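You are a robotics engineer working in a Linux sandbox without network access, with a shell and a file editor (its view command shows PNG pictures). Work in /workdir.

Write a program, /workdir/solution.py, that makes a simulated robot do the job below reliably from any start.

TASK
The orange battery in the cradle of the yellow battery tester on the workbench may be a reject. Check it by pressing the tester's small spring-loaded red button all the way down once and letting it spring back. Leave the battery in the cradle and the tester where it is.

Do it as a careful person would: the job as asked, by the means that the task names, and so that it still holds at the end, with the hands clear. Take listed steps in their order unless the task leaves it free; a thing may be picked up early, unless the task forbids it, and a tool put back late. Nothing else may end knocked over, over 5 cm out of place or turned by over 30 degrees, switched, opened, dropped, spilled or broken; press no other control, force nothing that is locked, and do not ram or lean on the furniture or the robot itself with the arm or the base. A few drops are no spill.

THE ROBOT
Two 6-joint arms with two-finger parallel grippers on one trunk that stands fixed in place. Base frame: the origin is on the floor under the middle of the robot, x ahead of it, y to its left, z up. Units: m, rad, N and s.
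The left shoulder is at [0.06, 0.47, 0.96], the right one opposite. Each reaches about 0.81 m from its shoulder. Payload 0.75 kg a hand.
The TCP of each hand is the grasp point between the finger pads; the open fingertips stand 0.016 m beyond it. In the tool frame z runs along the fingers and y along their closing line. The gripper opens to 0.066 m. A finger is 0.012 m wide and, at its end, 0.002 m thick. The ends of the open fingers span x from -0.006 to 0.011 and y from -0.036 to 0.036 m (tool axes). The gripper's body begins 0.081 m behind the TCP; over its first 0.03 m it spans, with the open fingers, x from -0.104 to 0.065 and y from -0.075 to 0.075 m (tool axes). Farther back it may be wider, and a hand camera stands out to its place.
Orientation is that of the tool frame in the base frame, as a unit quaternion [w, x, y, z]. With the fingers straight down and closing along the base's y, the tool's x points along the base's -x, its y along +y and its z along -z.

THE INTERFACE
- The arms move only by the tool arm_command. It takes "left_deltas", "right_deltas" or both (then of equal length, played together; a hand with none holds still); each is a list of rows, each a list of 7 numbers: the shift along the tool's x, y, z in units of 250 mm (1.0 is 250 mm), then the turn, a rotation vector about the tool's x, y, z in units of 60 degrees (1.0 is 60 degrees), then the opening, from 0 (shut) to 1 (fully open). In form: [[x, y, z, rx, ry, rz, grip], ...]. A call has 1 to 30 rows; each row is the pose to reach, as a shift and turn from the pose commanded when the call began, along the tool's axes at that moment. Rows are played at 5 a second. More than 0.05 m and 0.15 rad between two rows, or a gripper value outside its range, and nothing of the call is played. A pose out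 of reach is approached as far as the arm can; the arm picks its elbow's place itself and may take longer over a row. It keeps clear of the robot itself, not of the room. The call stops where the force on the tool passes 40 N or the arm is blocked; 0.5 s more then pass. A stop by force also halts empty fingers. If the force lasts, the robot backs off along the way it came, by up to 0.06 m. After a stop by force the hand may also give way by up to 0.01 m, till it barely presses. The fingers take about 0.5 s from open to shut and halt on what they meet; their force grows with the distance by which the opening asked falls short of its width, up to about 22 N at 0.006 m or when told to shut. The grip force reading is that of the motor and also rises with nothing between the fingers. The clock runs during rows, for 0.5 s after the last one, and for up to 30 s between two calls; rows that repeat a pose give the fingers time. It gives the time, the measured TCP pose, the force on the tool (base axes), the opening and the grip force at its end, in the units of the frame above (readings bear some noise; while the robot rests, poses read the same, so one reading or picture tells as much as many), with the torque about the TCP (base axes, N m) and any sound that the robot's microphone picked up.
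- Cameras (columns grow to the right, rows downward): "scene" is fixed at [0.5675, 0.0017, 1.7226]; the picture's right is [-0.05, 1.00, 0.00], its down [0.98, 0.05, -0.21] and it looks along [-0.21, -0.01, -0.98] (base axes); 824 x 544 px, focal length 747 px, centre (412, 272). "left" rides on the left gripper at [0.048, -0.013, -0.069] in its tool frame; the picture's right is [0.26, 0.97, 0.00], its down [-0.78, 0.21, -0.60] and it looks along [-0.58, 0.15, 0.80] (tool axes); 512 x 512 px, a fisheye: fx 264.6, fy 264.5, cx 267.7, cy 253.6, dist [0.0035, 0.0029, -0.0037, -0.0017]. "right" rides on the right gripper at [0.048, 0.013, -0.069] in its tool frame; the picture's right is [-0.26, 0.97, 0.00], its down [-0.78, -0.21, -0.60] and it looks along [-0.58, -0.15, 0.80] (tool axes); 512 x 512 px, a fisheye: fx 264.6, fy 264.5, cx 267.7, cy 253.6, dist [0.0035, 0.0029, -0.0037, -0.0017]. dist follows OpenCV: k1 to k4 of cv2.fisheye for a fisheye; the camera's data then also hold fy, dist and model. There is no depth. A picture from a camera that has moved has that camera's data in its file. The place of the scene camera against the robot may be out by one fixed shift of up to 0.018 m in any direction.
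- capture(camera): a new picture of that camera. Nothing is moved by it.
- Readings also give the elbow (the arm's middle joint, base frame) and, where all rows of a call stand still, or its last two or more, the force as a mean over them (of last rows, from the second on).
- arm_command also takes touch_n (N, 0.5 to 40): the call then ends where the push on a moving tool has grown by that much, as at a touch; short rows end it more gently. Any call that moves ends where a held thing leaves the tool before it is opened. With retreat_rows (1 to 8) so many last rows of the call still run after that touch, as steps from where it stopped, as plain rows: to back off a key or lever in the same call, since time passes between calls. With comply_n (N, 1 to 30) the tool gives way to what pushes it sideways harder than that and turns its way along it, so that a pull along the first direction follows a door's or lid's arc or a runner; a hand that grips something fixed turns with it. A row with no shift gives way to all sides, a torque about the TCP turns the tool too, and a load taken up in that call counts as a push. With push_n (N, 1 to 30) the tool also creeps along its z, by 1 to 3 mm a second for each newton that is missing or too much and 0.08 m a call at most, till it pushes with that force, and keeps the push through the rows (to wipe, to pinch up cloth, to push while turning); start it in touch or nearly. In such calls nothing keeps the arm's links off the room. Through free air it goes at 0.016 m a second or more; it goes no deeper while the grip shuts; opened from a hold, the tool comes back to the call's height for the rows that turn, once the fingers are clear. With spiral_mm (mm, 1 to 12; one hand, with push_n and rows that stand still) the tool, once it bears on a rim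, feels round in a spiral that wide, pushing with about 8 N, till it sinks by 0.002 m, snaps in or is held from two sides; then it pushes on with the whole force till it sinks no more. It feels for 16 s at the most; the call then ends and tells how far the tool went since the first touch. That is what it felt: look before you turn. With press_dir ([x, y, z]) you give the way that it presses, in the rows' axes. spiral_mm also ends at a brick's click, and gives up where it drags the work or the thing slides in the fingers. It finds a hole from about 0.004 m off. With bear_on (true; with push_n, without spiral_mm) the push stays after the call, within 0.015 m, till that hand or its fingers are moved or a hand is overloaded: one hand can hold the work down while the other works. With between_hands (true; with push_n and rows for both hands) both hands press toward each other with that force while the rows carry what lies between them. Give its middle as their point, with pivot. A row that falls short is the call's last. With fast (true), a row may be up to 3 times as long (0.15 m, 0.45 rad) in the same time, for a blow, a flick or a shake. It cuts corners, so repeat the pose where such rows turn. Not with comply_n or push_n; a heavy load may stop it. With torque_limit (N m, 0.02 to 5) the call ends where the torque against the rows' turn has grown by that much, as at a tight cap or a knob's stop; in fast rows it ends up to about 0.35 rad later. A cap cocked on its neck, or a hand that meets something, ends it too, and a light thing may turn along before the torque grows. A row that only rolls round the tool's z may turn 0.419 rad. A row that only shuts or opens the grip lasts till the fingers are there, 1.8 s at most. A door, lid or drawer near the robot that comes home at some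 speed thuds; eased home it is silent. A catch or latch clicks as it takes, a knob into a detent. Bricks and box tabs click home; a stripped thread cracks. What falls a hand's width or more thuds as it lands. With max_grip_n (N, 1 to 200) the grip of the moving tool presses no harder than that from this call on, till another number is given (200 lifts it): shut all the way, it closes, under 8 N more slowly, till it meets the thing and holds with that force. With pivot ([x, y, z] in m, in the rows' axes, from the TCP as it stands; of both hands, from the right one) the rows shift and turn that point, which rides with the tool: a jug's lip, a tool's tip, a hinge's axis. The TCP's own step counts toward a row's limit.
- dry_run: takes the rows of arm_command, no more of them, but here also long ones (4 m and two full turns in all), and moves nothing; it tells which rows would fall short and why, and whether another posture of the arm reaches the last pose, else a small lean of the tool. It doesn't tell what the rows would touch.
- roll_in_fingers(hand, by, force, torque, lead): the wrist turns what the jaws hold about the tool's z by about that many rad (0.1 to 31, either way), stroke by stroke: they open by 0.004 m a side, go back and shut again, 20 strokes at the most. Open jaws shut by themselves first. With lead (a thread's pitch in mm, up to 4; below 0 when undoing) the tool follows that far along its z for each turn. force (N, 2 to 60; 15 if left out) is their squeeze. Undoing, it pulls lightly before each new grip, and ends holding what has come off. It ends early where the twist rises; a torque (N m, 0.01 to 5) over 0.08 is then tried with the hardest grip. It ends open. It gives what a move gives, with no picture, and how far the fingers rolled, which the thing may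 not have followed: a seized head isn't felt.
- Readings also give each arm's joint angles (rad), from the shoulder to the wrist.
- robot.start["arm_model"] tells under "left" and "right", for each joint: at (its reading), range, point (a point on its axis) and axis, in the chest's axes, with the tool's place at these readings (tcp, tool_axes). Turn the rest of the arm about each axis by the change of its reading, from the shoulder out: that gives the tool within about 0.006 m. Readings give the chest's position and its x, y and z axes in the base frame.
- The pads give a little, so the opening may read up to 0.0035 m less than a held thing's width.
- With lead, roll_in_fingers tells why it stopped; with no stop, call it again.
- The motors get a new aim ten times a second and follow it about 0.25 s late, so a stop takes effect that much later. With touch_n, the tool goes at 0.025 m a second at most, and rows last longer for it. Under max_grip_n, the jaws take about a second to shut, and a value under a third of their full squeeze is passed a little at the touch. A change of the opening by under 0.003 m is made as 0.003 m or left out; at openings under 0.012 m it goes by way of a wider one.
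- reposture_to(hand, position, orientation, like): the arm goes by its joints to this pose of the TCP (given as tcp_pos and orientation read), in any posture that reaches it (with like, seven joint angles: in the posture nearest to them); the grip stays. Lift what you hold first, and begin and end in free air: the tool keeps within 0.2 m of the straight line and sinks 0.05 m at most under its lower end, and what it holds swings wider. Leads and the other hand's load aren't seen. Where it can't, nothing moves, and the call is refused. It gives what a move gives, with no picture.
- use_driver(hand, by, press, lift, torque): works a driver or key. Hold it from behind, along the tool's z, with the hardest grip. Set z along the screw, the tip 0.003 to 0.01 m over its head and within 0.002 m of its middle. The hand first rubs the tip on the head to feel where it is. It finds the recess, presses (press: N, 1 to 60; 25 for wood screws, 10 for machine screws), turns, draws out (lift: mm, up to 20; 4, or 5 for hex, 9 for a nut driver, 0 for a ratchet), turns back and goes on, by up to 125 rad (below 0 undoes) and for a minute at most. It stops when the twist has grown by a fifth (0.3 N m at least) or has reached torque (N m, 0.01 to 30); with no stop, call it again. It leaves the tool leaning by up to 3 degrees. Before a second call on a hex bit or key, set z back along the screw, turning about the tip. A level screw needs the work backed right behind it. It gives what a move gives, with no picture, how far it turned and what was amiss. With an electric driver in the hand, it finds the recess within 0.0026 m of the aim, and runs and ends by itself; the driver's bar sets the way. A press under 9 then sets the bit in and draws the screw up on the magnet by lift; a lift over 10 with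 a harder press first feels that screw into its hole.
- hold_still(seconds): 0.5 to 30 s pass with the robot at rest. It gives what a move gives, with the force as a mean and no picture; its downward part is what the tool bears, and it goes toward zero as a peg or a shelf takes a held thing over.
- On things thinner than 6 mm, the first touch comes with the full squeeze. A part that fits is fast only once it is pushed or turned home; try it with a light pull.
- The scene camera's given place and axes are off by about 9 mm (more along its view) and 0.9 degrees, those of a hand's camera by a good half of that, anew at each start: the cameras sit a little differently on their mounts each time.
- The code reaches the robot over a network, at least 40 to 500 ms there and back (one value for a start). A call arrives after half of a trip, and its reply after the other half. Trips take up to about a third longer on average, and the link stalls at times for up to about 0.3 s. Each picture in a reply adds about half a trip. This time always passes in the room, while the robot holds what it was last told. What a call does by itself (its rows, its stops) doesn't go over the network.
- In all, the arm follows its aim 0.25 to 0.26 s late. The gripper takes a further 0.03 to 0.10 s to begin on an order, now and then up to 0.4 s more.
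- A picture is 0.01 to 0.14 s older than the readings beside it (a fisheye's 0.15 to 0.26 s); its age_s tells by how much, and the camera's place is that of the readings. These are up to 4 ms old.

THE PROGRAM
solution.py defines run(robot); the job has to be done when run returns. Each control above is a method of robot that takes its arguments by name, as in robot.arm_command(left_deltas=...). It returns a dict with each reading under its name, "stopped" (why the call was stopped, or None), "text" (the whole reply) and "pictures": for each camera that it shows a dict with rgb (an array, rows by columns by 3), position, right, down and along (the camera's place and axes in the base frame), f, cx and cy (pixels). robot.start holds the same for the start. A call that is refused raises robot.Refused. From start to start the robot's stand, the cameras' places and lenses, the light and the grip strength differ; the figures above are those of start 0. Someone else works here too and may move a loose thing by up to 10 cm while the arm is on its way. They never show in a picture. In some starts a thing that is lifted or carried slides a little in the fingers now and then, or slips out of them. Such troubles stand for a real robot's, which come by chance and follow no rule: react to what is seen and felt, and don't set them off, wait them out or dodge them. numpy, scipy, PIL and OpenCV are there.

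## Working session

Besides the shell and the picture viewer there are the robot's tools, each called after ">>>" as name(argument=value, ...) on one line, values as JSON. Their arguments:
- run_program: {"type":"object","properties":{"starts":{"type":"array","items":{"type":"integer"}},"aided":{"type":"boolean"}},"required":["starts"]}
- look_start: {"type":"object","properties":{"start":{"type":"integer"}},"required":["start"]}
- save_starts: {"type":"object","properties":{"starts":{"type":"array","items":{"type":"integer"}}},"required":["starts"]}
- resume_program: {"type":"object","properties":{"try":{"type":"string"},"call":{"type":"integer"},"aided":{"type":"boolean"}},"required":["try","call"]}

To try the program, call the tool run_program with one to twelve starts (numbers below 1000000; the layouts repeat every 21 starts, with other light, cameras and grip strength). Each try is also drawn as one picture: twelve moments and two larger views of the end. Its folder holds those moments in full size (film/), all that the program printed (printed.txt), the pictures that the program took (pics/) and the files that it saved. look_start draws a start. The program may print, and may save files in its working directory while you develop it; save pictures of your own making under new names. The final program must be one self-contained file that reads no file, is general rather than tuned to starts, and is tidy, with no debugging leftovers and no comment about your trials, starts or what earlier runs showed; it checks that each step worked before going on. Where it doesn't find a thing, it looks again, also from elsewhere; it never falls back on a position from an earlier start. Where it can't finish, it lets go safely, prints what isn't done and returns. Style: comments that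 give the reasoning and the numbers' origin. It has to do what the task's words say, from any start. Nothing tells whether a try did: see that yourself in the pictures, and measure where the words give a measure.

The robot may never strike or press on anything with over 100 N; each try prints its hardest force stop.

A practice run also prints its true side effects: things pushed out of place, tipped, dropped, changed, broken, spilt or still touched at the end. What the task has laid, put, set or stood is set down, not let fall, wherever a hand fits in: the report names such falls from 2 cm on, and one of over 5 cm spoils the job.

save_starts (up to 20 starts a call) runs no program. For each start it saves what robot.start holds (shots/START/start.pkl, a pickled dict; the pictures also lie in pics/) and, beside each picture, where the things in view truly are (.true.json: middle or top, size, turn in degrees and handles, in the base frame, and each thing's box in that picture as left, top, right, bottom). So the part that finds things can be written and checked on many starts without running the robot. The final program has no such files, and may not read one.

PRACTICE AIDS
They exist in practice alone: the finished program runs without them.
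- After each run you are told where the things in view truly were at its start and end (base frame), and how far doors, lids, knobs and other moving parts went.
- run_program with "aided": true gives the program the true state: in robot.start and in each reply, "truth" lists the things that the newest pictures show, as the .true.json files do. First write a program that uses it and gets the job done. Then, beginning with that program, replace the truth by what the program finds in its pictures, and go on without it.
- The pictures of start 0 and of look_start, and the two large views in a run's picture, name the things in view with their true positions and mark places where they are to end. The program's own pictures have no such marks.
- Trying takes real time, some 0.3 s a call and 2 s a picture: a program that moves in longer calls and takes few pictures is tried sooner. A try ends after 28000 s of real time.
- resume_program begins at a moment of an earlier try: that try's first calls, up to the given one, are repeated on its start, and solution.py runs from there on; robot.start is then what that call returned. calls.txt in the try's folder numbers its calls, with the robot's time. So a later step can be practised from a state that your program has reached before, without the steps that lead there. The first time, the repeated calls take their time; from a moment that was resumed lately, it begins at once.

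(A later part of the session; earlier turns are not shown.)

```bash
cd /workdir && wc -l core.py && sed -n 1,260p core.py
```

```text
571 core.py
"""Press the red button of the yellow battery tester all the way down, once.

The button is 18 mm across, while the arm's readings and the cameras' mounts can
each be out by more than its radius. So the scene camera only says where to go.
The rest is steered by the hand camera, which sees fingertip and button in the
same picture, so that neither error enters their distance.
"""
from collections import namedtuple

import cv2
import numpy as np
from scipy.ndimage import map_coordinates
from scipy.optimize import least_squares, minimize
from scipy.spatial.transform import Rotation

UP = np.array([0.0, 0.0, 1.0])

# The tester's dimensions (m). The button is a cylinder with a rounded rim.
BUTTON_RADIUS = 0.009
BUTTON_RIM = 0.001
BUTTON_HEIGHT = 0.010
BUTTON_TRAVEL = 0.005
# Depths are measured to about 1 mm, so from here on the button may be at its stop.
FULL_DEPTH = BUTTON_TRAVEL - 0.001

# Corners of a shut finger's outline as its hand's camera sees it (tool frame, m):
# a point of the outer edge, the two corners of the end, a point of the inner edge.
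FINGER = np.array([[0.0138, 0.0089, -0.0040],
                   [0.0095, 0.0005, 0.0165],
                   [-0.0004, 0.0001, 0.0155],
                   [-0.0106, 0.0028, -0.0140]])
# The corner of the fingers' ends that is lowest when the hand leans forward
# (from the gripper's data: they reach to x = 0.011 and z = 0.016).
TIP = np.array([0.011, 0.0, 0.016])

Button = namedtuple("Button", "foot height")
Tester = namedtuple("Tester", "foot heading")
Plan = namedtuple("Plan", "cost stretch side orientation ahead")


class Trouble(Exception):
    """A step has failed; the text says how."""


def unit(vectors):
    return vectors / np.maximum(np.linalg.norm(vectors, axis=-1, keepdims=True), 1e-12)


def level(vector):
    return vector * [1.0, 1.0, 0.0]


def rotation_of(quaternion):
    w, x, y, z = quaternion
    return Rotation.from_quat([x, y, z, w]).as_matrix()


# ---------------------------------------------------------------- pictures

class View:
    """A picture with its camera, pinhole or fisheye."""

    def __init__(self, picture):
        self.rgb = picture["rgb"].astype(np.float32)
        self.position = np.array(picture["position"], float)
        self.axes = np.array([picture["right"], picture["down"], picture["along"]], float)
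        self.focal = np.array([picture["f"], picture.get("fy", picture["f"])])
        self.centre = np.array([picture["cx"], picture["cy"]])
        # One table of picture radius against angle off the axis serves both ways.
        self.angles = np.linspace(0.0, 1.4, 281)
        if picture.get("model") == "fisheye":
            self.radii = self.angles * np.polyval([*picture["dist"][::-1], 1.0], self.angles ** 2)
        else:
            self.radii = np.tan(self.angles)

    def pixels(self, local):
        """Pixels of points given in the camera's frame."""
        off_axis = np.maximum(np.linalg.norm(local[..., :2], axis=-1), 1e-9)
        radius = np.interp(np.arctan2(off_axis, local[..., 2]), self.angles, self.radii)
        return self.centre + self.focal * local[..., :2] * (radius / off_axis)[..., None]

    def project(self, points):
        """Pixels of points given in the base frame."""
        return self.pixels((points - self.position) @ self.axes.T)

    def rays(self, pixels):
        """Directions of pixels in the base frame."""
        flat = (pixels - self.centre) / self.focal
        angle = np.interp(np.linalg.norm(flat, axis=-1, keepdims=True), self.radii, self.angles)
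        return np.concatenate([unit(flat) * np.sin(angle), np.cos(angle)], axis=-1) @ self.axes

    def colours(self):
        """Masks by hue, which shade leaves alone. The button's red lies at 5 degrees,
        the battery's orange at 22 and the case's yellow at 36; glare turns the
        battery yellower and shade the case redder, so those two overlap."""
        smooth = cv2.GaussianBlur(self.rgb, (0, 0), 1.0) / 255
        hue, saturation, value = cv2.split(cv2.cvtColor(smooth, cv2.COLOR_RGB2HSV))
        hue = (hue + 180) % 360 - 180
        coloured = (saturation > 0.4) & (value > 0.08)
        return {"red": coloured & (hue > -20) & (hue < 13),
                "orange": coloured & (hue >= 13) & (hue < 34),
                "yellow": coloured & (hue > 26) & (hue < 62)}


def capture(robot, camera):
    return View(robot.capture(camera=camera)["pictures"][camera])


def sample(image, pixels):
    return map_coordinates(image, [pixels[..., 1], pixels[..., 0]], order=1, mode="nearest")


def disc(radius):
    return cv2.getStructuringElement(cv2.MORPH_ELLIPSE, (2 * radius + 1, 2 * radius + 1))


def hull_sides(points):
    """Outward normals and offsets of the sides of the points' convex hull."""
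    corners = points[cv2.convexHull(points.astype(np.float32), returnPoints=False)[:, 0]]
    normals = unit(np.roll(corners, -1, axis=0) - corners)[:, ::-1] * [1, -1]
    normals *= np.sign(((corners - corners.mean(axis=0)) * normals).sum(axis=1))[:, None]
    return normals, (normals * corners).sum(axis=1)


# ---------------------------------------------------------------- the tester

def red_patches(view):
    """The red patches that are ringed by yellow, best first, each with that yellow's colour."""
    masks = view.colours()
    # Drop specks, then bridge the pale highlights that may run right across the button.
    red = cv2.morphologyEx(masks["red"].astype(np.uint8), cv2.MORPH_OPEN, disc(2))
    red = cv2.morphologyEx(red, cv2.MORPH_CLOSE, disc(5)) & ~masks["yellow"]
    count, labels, stats, _ = cv2.connectedComponentsWithStats(red)
    found = []
    for label in range(1, count):
        area = stats[label, cv2.CC_STAT_AREA]
        # The button covers 30 px from 2 m (scene) and 5000 px from 0.06 m (hand).
        if 30 <= area <= 5000:
            patch = (labels == label).astype(np.uint8)
            ring = cv2.dilate(patch, disc(3 + int(0.15 * np.sqrt(area)))) > cv2.dilate(patch, disc(2))
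            share = masks["yellow"][ring].mean()
            # From afar the ring has to be whole: a partly hidden button would seem smaller,
            # and so farther off. Within 0.17 m (400 px) the cradle and fingertip cut into it.
            if share > (0.8 if area < 400 else 0.4):
                found.append((share, patch, np.median(view.rgb[ring & masks["yellow"]], axis=0)))
    return [(patch, yellow) for _, patch, yellow in sorted(found, key=lambda item: -item[0])]


def patch_outline(view, patch, yellow):
    """Points round the patch, to a fraction of a pixel: its width gives the distance."""
    r, g, b = cv2.split(cv2.GaussianBlur(view.rgb, (0, 0), 0.7))
    # This mix is zero for the case's yellow, the black cradle and white highlights.
    redness = (r - g) - (yellow[0] - yellow[1]) / (yellow[1] - yellow[2]) * (g - b)
    inside = cv2.findNonZero(patch)[:, 0].astype(float)
    middle = inside.mean(axis=0)
    turn = np.linspace(0, 2 * np.pi, 72, endpoint=False)
    spokes = np.c_[np.cos(turn), np.sin(turn)]
    normals, offsets = hull_sides(inside - middle)
    reach = (offsets / np.maximum(spokes @ normals.T, 1e-6)).min(axis=1)
    # The edge is where the redness falls most steeply. It may lie well outside the
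    # mask, since the button's shaded side takes on the colour of the case.
    steps = reach[:, None] + np.arange(-3.0, 4.0 + 0.2 * np.sqrt(len(inside)), 0.1)
    inner, outer = (sample(redness, middle + (steps + side)[..., None] * spokes[:, None])
                    for side in (-0.8, 0.8))
    fall = inner - outer
    weight = np.maximum(fall - 0.7 * fall.max(axis=1, keepdims=True), 0) + 1e-9
    # Blur lets the brighter yellow eat about 0.4 px into the red.
    return middle + (np.average(steps, axis=1, weights=weight) + 0.4)[:, None] * spokes


def button_corners(foot, height, lean):
    turn = np.linspace(0, 2 * np.pi, 40, endpoint=False)
    circle = np.c_[np.cos(turn), np.sin(turn), np.zeros_like(turn)]
    corners = np.vstack([circle * BUTTON_RADIUS,
                         circle * BUTTON_RADIUS + (height - BUTTON_RIM) * UP,
                         circle * (BUTTON_RADIUS - BUTTON_RIM) + height * UP])
    return foot + Rotation.from_rotvec([*lean, 0.0]).apply(corners)


def fit_button(view, outline):
    """Fit the button's shape to an outline. Gives the middle of its foot and how
    far it stands out of the case (None where the view can't tell); or None."""
    rays = view.rays(outline)
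    ray = unit(rays.mean(axis=0))
    width = np.ptp(rays @ unit(np.cross(ray, UP)))
    guess = view.position + ray * 2 * BUTTON_RADIUS / width - BUTTON_HEIGHT / 2 * UP

    # From under 35 degrees the glossy top mirrors the yellow case, and the fingertip,
    # 0.095 m from its camera, may cover it. Then only the walls and the foot are used.
    topless = -ray[2] < np.sin(np.radians(35)) or np.linalg.norm(guess - view.position) < 0.11
    if topless:
        upward = unit(view.project(guess + 0.001 * UP) - view.project(guess))
        outward = unit(np.roll(outline, -2, axis=0) - np.roll(outline, 2, axis=0))[:, ::-1] * [1, -1]
        outline = outline[outward @ upward < 0.25]

    def misfit(p):
        normals, offsets = hull_sides(view.project(button_corners(p[:3], p[3], p[4:])))
        # Weak ties, in pixels: to the unpressed height, and to an upright axis
        # within the 4 degrees or so by which a hand's orientation may be out.
        return np.r_[(outline @ normals.T - offsets).max(axis=1),
                     0.3 * (p[3] - BUTTON_HEIGHT) / 0.003, 2.0 * p[4:] / np.radians(4)]

    fit = least_squares(misfit, [*guess, BUTTON_HEIGHT, 0.0, 0.0], loss="soft_l1", f_scale=0.4,
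                        x_scale=[0.001] * 4 + [0.05] * 2, max_nfev=40)
    # Something else, or a partly hidden button, leaves the outline a pixel or more off.
    if np.median(np.abs(fit.fun)) > 0.7:
        return None
    return Button(fit.x[:3], None if topless else fit.x[3])


def buttons_in(view):
    for patch, yellow in red_patches(view):
        button = fit_button(view, patch_outline(view, patch, yellow))
        if button is not None:
            yield button


def find_button(view, near, within):
    """The button, if it is seen within so many metres of the expected place; or None."""
    return next((b for b in buttons_in(view) if np.linalg.norm(b.foot - near) < within), None)


def find_heading(view, foot):
    """The way from the tester's front to its dial panel (rad), told by the orange
    battery in its black cradle; or None if these aren't seen beside the button."""
    masks = view.colours()
    # Measured against the button, the battery is as bright and the cradle is
    # grey. Neither holds for the wooden bench or for yellow in the shade.
    at_button = view.project(foot[None] + BUTTON_HEIGHT / 2 * UP)
    brightness, chroma = view.rgb.max(axis=2), np.ptp(view.rgb, axis=2)
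    masks["orange"] &= brightness > 0.75 * sample(brightness, at_button)
    masks["grey"] = chroma < 0.2 * sample(chroma, at_button)
    # Three stripes run from 35 to 65 mm left of the button: the case's front edge,
    # the cradle's front wall and the battery. Each is given by its distance
    # toward the panel and its height over the button's foot.
    stripes = [("yellow", -0.027, 0.0), ("grey", -0.014, 0.003), ("orange", -0.002, 0.009)]
    headings = np.radians(np.arange(-180, 180, 2))
    turns = Rotation.from_rotvec(headings[:, None] * UP).as_matrix()
    score = np.ones(len(headings))
    for colour, ahead, height in stripes:
        stripe = np.array([(ahead, left, height) for left in np.linspace(0.035, 0.065, 7)])
        pixels = view.project(foot + stripe @ turns.transpose(0, 2, 1))
        score *= sample(masks[colour].astype(np.float32), pixels).mean(axis=1)
    # The score is 1 where all three fit. Its peak is flat, so take the middle.
    if score.max() < 0.6:
        return None
    return np.angle(np.sum(score ** 4 * np.exp(1j * headings)))


def find_tester(view):
    """The red button that has the cradle with the orange battery beside it; or None."""
    for button in buttons_in(view):
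        heading = find_heading(view, button.foot)
        if heading is not None:
            return Tester(button.foot, heading)
    return None


# ---------------------------------------------------------------- the hands
```

```bash
cd /workdir && sed -n 260,700p core.py
```

```text
def locate_fingers(views, axes, origin, opening):
    """Where the TCP truly lies in the hand camera's frame, from the open fingers'
    outline; or None. axes and origin are the tool's, as given, in that frame."""
    # The grey fingers stand still in the pictures while the warmer room averages out.
    warmth = np.mean([view.rgb[..., 0] - 0.5 * view.rgb[..., 2] for view in views], axis=0)
    warmth = cv2.GaussianBlur(warmth, (0, 0), 1.0).clip(0) + 10
    points, onward = [], []
    for side in (-1, 1):
        corners = (FINGER + [0, opening / 2, 0]) * [1, side, 1] @ axes.T
        for a, b, count in zip(corners, corners[1:], (10, 6, 10)):
            points += list(a + np.linspace(0.12, 0.88, count)[:, None] * (b - a))
            onward += [0.01 * side * (b - a)] * count

    def both_sides(origins, gap):
        """The warmth so many pixels outside and inside the outline."""
        placed = np.array(points) + origins[..., None, :]
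        at = views[0].pixels(placed)
        outward = gap * unit(views[0].pixels(placed + onward) - at)[..., ::-1] * [-1, 1]
        return sample(warmth, at + outward), sample(warmth, at - outward)

    # The mount is out by about 3 mm across the view and 6 mm along it: search 4 times that.
    across, deep = np.linspace(-0.013, 0.013, 27), np.linspace(-0.024, 0.024, 25)
    grid = origin + np.stack(np.meshgrid(across, across, deep), axis=-1).reshape(-1, 3)
    rough = grid[np.log(np.divide(*both_sides(grid, 3.0))).clip(-0.5, 0.5).mean(axis=1).argmax()]
    contrast = np.maximum(np.subtract(*both_sides(rough, 4.0)), 15)
    simplex = rough + 0.001 * np.vstack([np.zeros(3), np.eye(3)])
    fine = minimize(lambda place: -(np.subtract(*both_sides(place, 1.2)) / contrast).mean(), rough,
                    method="Nelder-Mead", options={"initial_simplex": simplex, "xatol": 2e-5}).x
    # A true fit has an edge along nearly all of the outline.
    return fine if np.mean(np.divide(*both_sides(fine, 2.0)) > 1.15) > 0.85 else None


class Hand:
    """One arm with its camera."""

    def __init__(self, robot, side):
        self.robot, self.side, self.reply = robot, side, robot.start
        self.home = self.position, self.orientation
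        self.full_opening = self.opening
        self.grip = 1.0
        self.finger_views = [View(robot.start["pictures"][side])]
        self.tip_in_camera = None

    @property
    def position(self):
        return np.array(self.reply[self.side + "_tcp_pos"])

    @property
    def orientation(self):
        return rotation_of(self.reply[self.side + "_orientation"])

    @property
    def opening(self):
        return self.reply[self.side + "_opening"]

    def move(self, shift, turn=(0.0, 0.0, 0.0), row_length=0.008):
        """Shift the aim (base axes) and turn it (tool axes). False if the call was stopped."""
        shift = self.orientation.T @ shift
        # Up to 28 rows of at most 0.1 rad. Two more repeat the last, since the
        # arm and then the picture are each about 0.25 s late.
        count = int(np.clip(np.ceil(max(np.linalg.norm(shift) / row_length,
                                        np.linalg.norm(turn) / 0.1)), 1, 28))
        whole = np.r_[shift / 0.25, np.divide(turn, np.radians(60))]
        rows = [[*(whole * min(row / count, 1.0)).tolist(), self.grip] for row in range(1, count + 3)]
        self.reply = self.robot.arm_command(**{self.side + "_deltas": rows})
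        return not self.reply["stopped"]

    def travel(self, position, orientation, part=1.0):
        """Go this part of the way to a pose in free air."""
        turn = Rotation.from_matrix(self.orientation.T @ orientation).as_rotvec()
        if not self.move(part * (position - self.position), part * turn, row_length=0.02):
            raise Trouble(f"the {self.side} arm was stopped on its way")

    def set_grip(self, grip):
        self.grip = grip
        # The fingers take 0.5 s and may begin 0.5 s late, so one call may be too short.
        for _ in range(3):
            if abs(self.opening - grip * self.full_opening) < 0.002:
                return
            self.move(np.zeros(3))
        raise Trouble(f"the {self.side} fingers don't move as told")

    def look(self):
        return capture(self.robot, self.side)

    def find_fingertip(self, position, orientation):
        """Travel with open fingers, and place the fingertip in the camera's frame
        from pictures taken on the way."""
        self.set_grip(1.0)
        for part in (1 / 3, 1 / 2, 1.0):
            self.travel(position, orientation, part)
            self.finger_views.append(self.look())
        at_home = self.finger_views[0]
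        axes = at_home.axes @ self.home[1]
        origin = locate_fingers(self.finger_views, axes, at_home.axes @ (self.home[0] - at_home.position),
                                self.full_opening)
        if origin is None:
            raise Trouble(f"the {self.side} fingers aren't made out in their camera's pictures")
        self.tip_in_camera = origin + axes @ TIP

    def sight(self, foot):
        """The button's foot, sought near the given one, and the fingertip,
        both from the same picture; or None."""
        for _ in range(2):
            view = self.look()
            # The arm's errors shift it by about 0.01 m from one pose to the next.
            button = find_button(view, foot, 0.03)
            if button is not None:
                return button.foot, view.position + self.tip_in_camera @ view.axes
        return None

    def go_home(self):
        position, orientation = self.home
        # Rise first where the hand is low, so that the way back passes over the tester.
        if self.position[2] < position[2] - 0.06:
            self.move(0.08 * UP)
        if np.linalg.norm(position - self.position) > 0.05:
            self.travel(position, orientation)


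def plans_for_arm(start, side, tester):
    """The ways in which this arm can hold its hand on the button.

    The hand leans forward to gain reach. More lean brings the hand and its camera
    down toward the bench; less stretches the arm, whose friction then reads as a
    force near the 40 N stop.
    """
    model = start["arm_model"][side]
    shoulder, elbow, wrist = np.array(model["point"])[[1, 3, 5]]
    stretched = np.linalg.norm(elbow - shoulder) + np.linalg.norm(wrist - elbow)
    wrist_in_tool = [0.0, 0.0, -np.linalg.norm(model["tcp"] - wrist)]
    shoulder = start["chest position"] + shoulder @ np.array(start["chest axes"])
    # The button is open to the front and to its own side; the cradle and the panel bar the rest.
    for bearing in tester.heading + np.radians(np.arange(0, 71, 2)):
        # At 62 degrees the camera is level with the fingertip but for 7 mm.
        for lean in range(36, 63):
            orientation = Rotation.from_euler("ZY", [bearing, np.pi - np.radians(lean)]).as_matrix()
            at_wrist = tester.foot + BUTTON_HEIGHT * UP + orientation @ (wrist_in_tool - TIP)
            stretch = np.linalg.norm(at_wrist - shoulder) / stretched
            # Each term is 1 where it begins to matter: 94 % stretch, 54 degrees of lean.
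            cost = (max(stretch - 0.875, 0) / 0.065) ** 2 + ((lean - 36) / 18) ** 2
            yield Plan(cost, stretch, side, orientation, unit(level(orientation[:, 2])))


def plan_press(start, sides, tester):
    plans = [plan for side in sides for plan in plans_for_arm(start, side, tester)]
    return min(plans, key=lambda plan: plan.cost)


def lookout(plan, tester):
    """The TCP's place with the fingertip 0.12 m over the button's foot and 0.07 m short
    of it: over the 0.072 m panel even if the first estimate is 0.04 m too low."""
    return tester.foot + 0.12 * UP - 0.07 * plan.ahead - plan.orientation @ TIP


# ---------------------------------------------------------------- the job

def search(robot, hands):
    """Find the tester, from wherever it can be seen."""
    for camera in ("scene", "right", "left", "scene"):
        tester = find_tester(capture(robot, camera))
        if tester is not None:
            return tester
    # Carry each hand's camera out over the bench at its safe starting height. Swing
    # it toward the middle, so that the fingers hide something else each time.
    for hand in hands.values():
        position, orientation = hand.home
        hand.set_grip(1.0)
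        for bearing in (0, 25, 50):
            turn = Rotation.from_euler("ZY", [-np.sign(position[1]) * bearing, -30], degrees=True)
            hand.travel(position + [0.12, 0.0, 0.0], turn.as_matrix() @ orientation)
            tester = find_tester(hand.look()) or find_tester(capture(robot, "scene"))
            if tester is not None:
                break
        hand.go_home()
        if tester is not None:
            return tester
    raise Trouble("the tester's button isn't seen")


def take_up_position(robot, hands):
    """Bring the better hand to the lookout, its fingers shut."""
    tester = search(robot, hands)
    plan = plan_press(robot.start, hands, tester)
    hand = hands[plan.side]
    hand.find_fingertip(lookout(plan, tester), plan.orientation)

    # Plan again from the hand's own view: it is the nearer one, it shares the
    # arm's errors, and it shows if someone has moved the tester meanwhile.
    view = hand.look()
    # Beyond 0.09 m it isn't the cameras' error, and the other arm may now be the better one.
    button = find_button(view, tester.foot, 0.09)
    if button is None:
        raise Trouble("the button isn't where it was seen")
    heading = find_heading(view, button.foot)
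    tester = Tester(button.foot, tester.heading if heading is None else heading)
    plan = plan_press(robot.start, [hand.side], tester)
    if plan.stretch > 1.0:
        raise Trouble(f"the button is out of the {hand.side} arm's reach")
    hand.travel(lookout(plan, tester), plan.orientation)
    hand.set_grip(0.0)
    return hand, plan, tester


def close_in(hand, plan, foot):
    """Steer the fingertip to within 3 mm over the button's middle.
    Returns the button's foot as seen from there, and the gap that is left."""
    feet = []
    for _ in range(25):
        sight = hand.sight(foot)
        if sight is None:
            raise Trouble("the button is hidden or has been moved")
        foot, tip = sight
        feet.append(foot)
        # Close by, the arm's errors hardly change, so two sights can outvote a bad one.
        if len(feet) > 3:
            foot = np.median(feet[-3:], axis=0)
        gap = tip[2] - foot[2] - BUTTON_HEIGHT
        # Aim 1 mm short, since the soft arm slides outward when it presses.
        aside = level(foot - tip) - 0.001 * plan.ahead
        miss, overshoot = np.linalg.norm(aside), max(-aside @ plan.ahead, 0.0)

        # Come from short and above. A step back is risky low down: the shoulder
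        # sticks while the elbow bends, and the tip drops by up to 3 times that step.
        if gap > 0.07:
            shift = aside - 0.02 * plan.ahead - (gap - 0.05) * UP
        elif gap > 0.035:
            shift = aside - 0.004 * plan.ahead - (gap - 0.027) * UP
        elif miss > 0.0025 and gap > 0.006 + 3 * overshoot:
            shift = 0.8 * aside - 0.001 * UP
        elif miss > 2 / 3 * BUTTON_RADIUS:
            raise Trouble("the fingertip came down beside the button's middle")
        elif gap > 0.003:
            shift = 0.5 * aside - max(0.003, 0.4 * gap) * UP
        else:
            return foot, gap
        if not hand.move(shift):
            raise Trouble("the arm was stopped over the button")
    raise Trouble("the fingertip doesn't settle over the button")


def press(hand, foot, gap):
    """Lower the aim till the button is down and yields no more, then lift off.
    Returns the depth reached, and whether that was the button's stop."""
    # The arm is a spring of about 0.4 N/mm: a step adds some 1.2 N, all of them 30 N.
    step, most_steps = 0.003, 25
    top = hand.position[2] - gap
    depths, at_stop = [-gap], False
    while not at_stop and len(depths) <= most_steps and hand.move(-step * UP):
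        depths.append(top - hand.position[2])
        # Friction in the joints may hold up two steps. Under 1 mm in four is a stop,
        # and a picture tells whether it is the button's.
        if len(depths) > 4 and depths[-1] - depths[-5] < 0.001:
            sight = hand.sight(foot)
            seen = depths[-1] if sight is None else sight[0][2] + BUTTON_HEIGHT - sight[1][2]
            at_stop = seen > FULL_DEPTH
    # Straight up, or the finger drags the loose tester. The joints' friction swallows 0.025 m.
    hand.move((step * len(depths) + 0.05) * UP)
    return max(depths), at_stop


def check_outcome(hand, plan, tester):
    """Look from the lookout again: tester in place, button up, battery in its cradle."""
    # The button's height shows only from steeply enough above.
    for rise in (0.0, 0.02, 0.04):
        hand.travel(lookout(plan, tester) + rise * UP, plan.orientation)
        view = hand.look()
        button = find_button(view, tester.foot, 0.03)
        if button is not None and button.height is not None:
            break
    else:
        raise Trouble("the button was pressed, but isn't seen in its place afterwards")
    if button.height < BUTTON_HEIGHT - BUTTON_TRAVEL / 2:
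        raise Trouble("the button was pressed, but hasn't sprung back")
    if find_heading(view, button.foot) is None and find_tester(capture(hand.robot, "scene")) is None:
        raise Trouble("the button was pressed, but the battery isn't seen in its cradle")


def check_battery(robot, hands):
    for _ in range(4):
        try:
            hand, plan, tester = take_up_position(robot, hands)
            foot, gap = close_in(hand, plan, tester.foot)
        except Trouble as trouble:
            print(f"Backing off: {trouble}.")
        else:
            depth, at_stop = press(hand, foot, gap)
            if at_stop:
                check_outcome(hand, plan, tester)
                return
            # It is to be pressed once: don't try again if it may have been down.
            if depth > FULL_DEPTH:
                raise Trouble("the button seems to have gone down, but its stop wasn't confirmed")
            print("Backing off: the button didn't go down.")
        for hand in hands.values():
            hand.go_home()
    raise Trouble("the button hasn't been pressed")


def run(robot):
    hands = {side: Hand(robot, side) for side in ("right", "left")}
    try:
        check_battery(robot, hands)
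        print("Done: the button went down to its stop once and sprang back.")
    except (Trouble, robot.Refused) as trouble:
        print(f"Not done: {trouble}.")
    for hand in hands.values():
        try:
            hand.go_home()
        except (Trouble, robot.Refused) as trouble:
            print(f"The {hand.side} hand isn't back at its start: {trouble}.")
```

```bash
cd /workdir && cp core.py solution.py && python3 -m pyflakes solution.py 2>&1 | head; awk 'length>110' solution.py | wc -l; grep -n "truth\|open(\|import os\|pickle" solution.py; md5sum core.py solution.py
```

```text
python3.13: No module named pyflakes
0
bfa084955adf1703becff3882bb0887b  core.py
bfa084955adf1703becff3882bb0887b  solution.py
```

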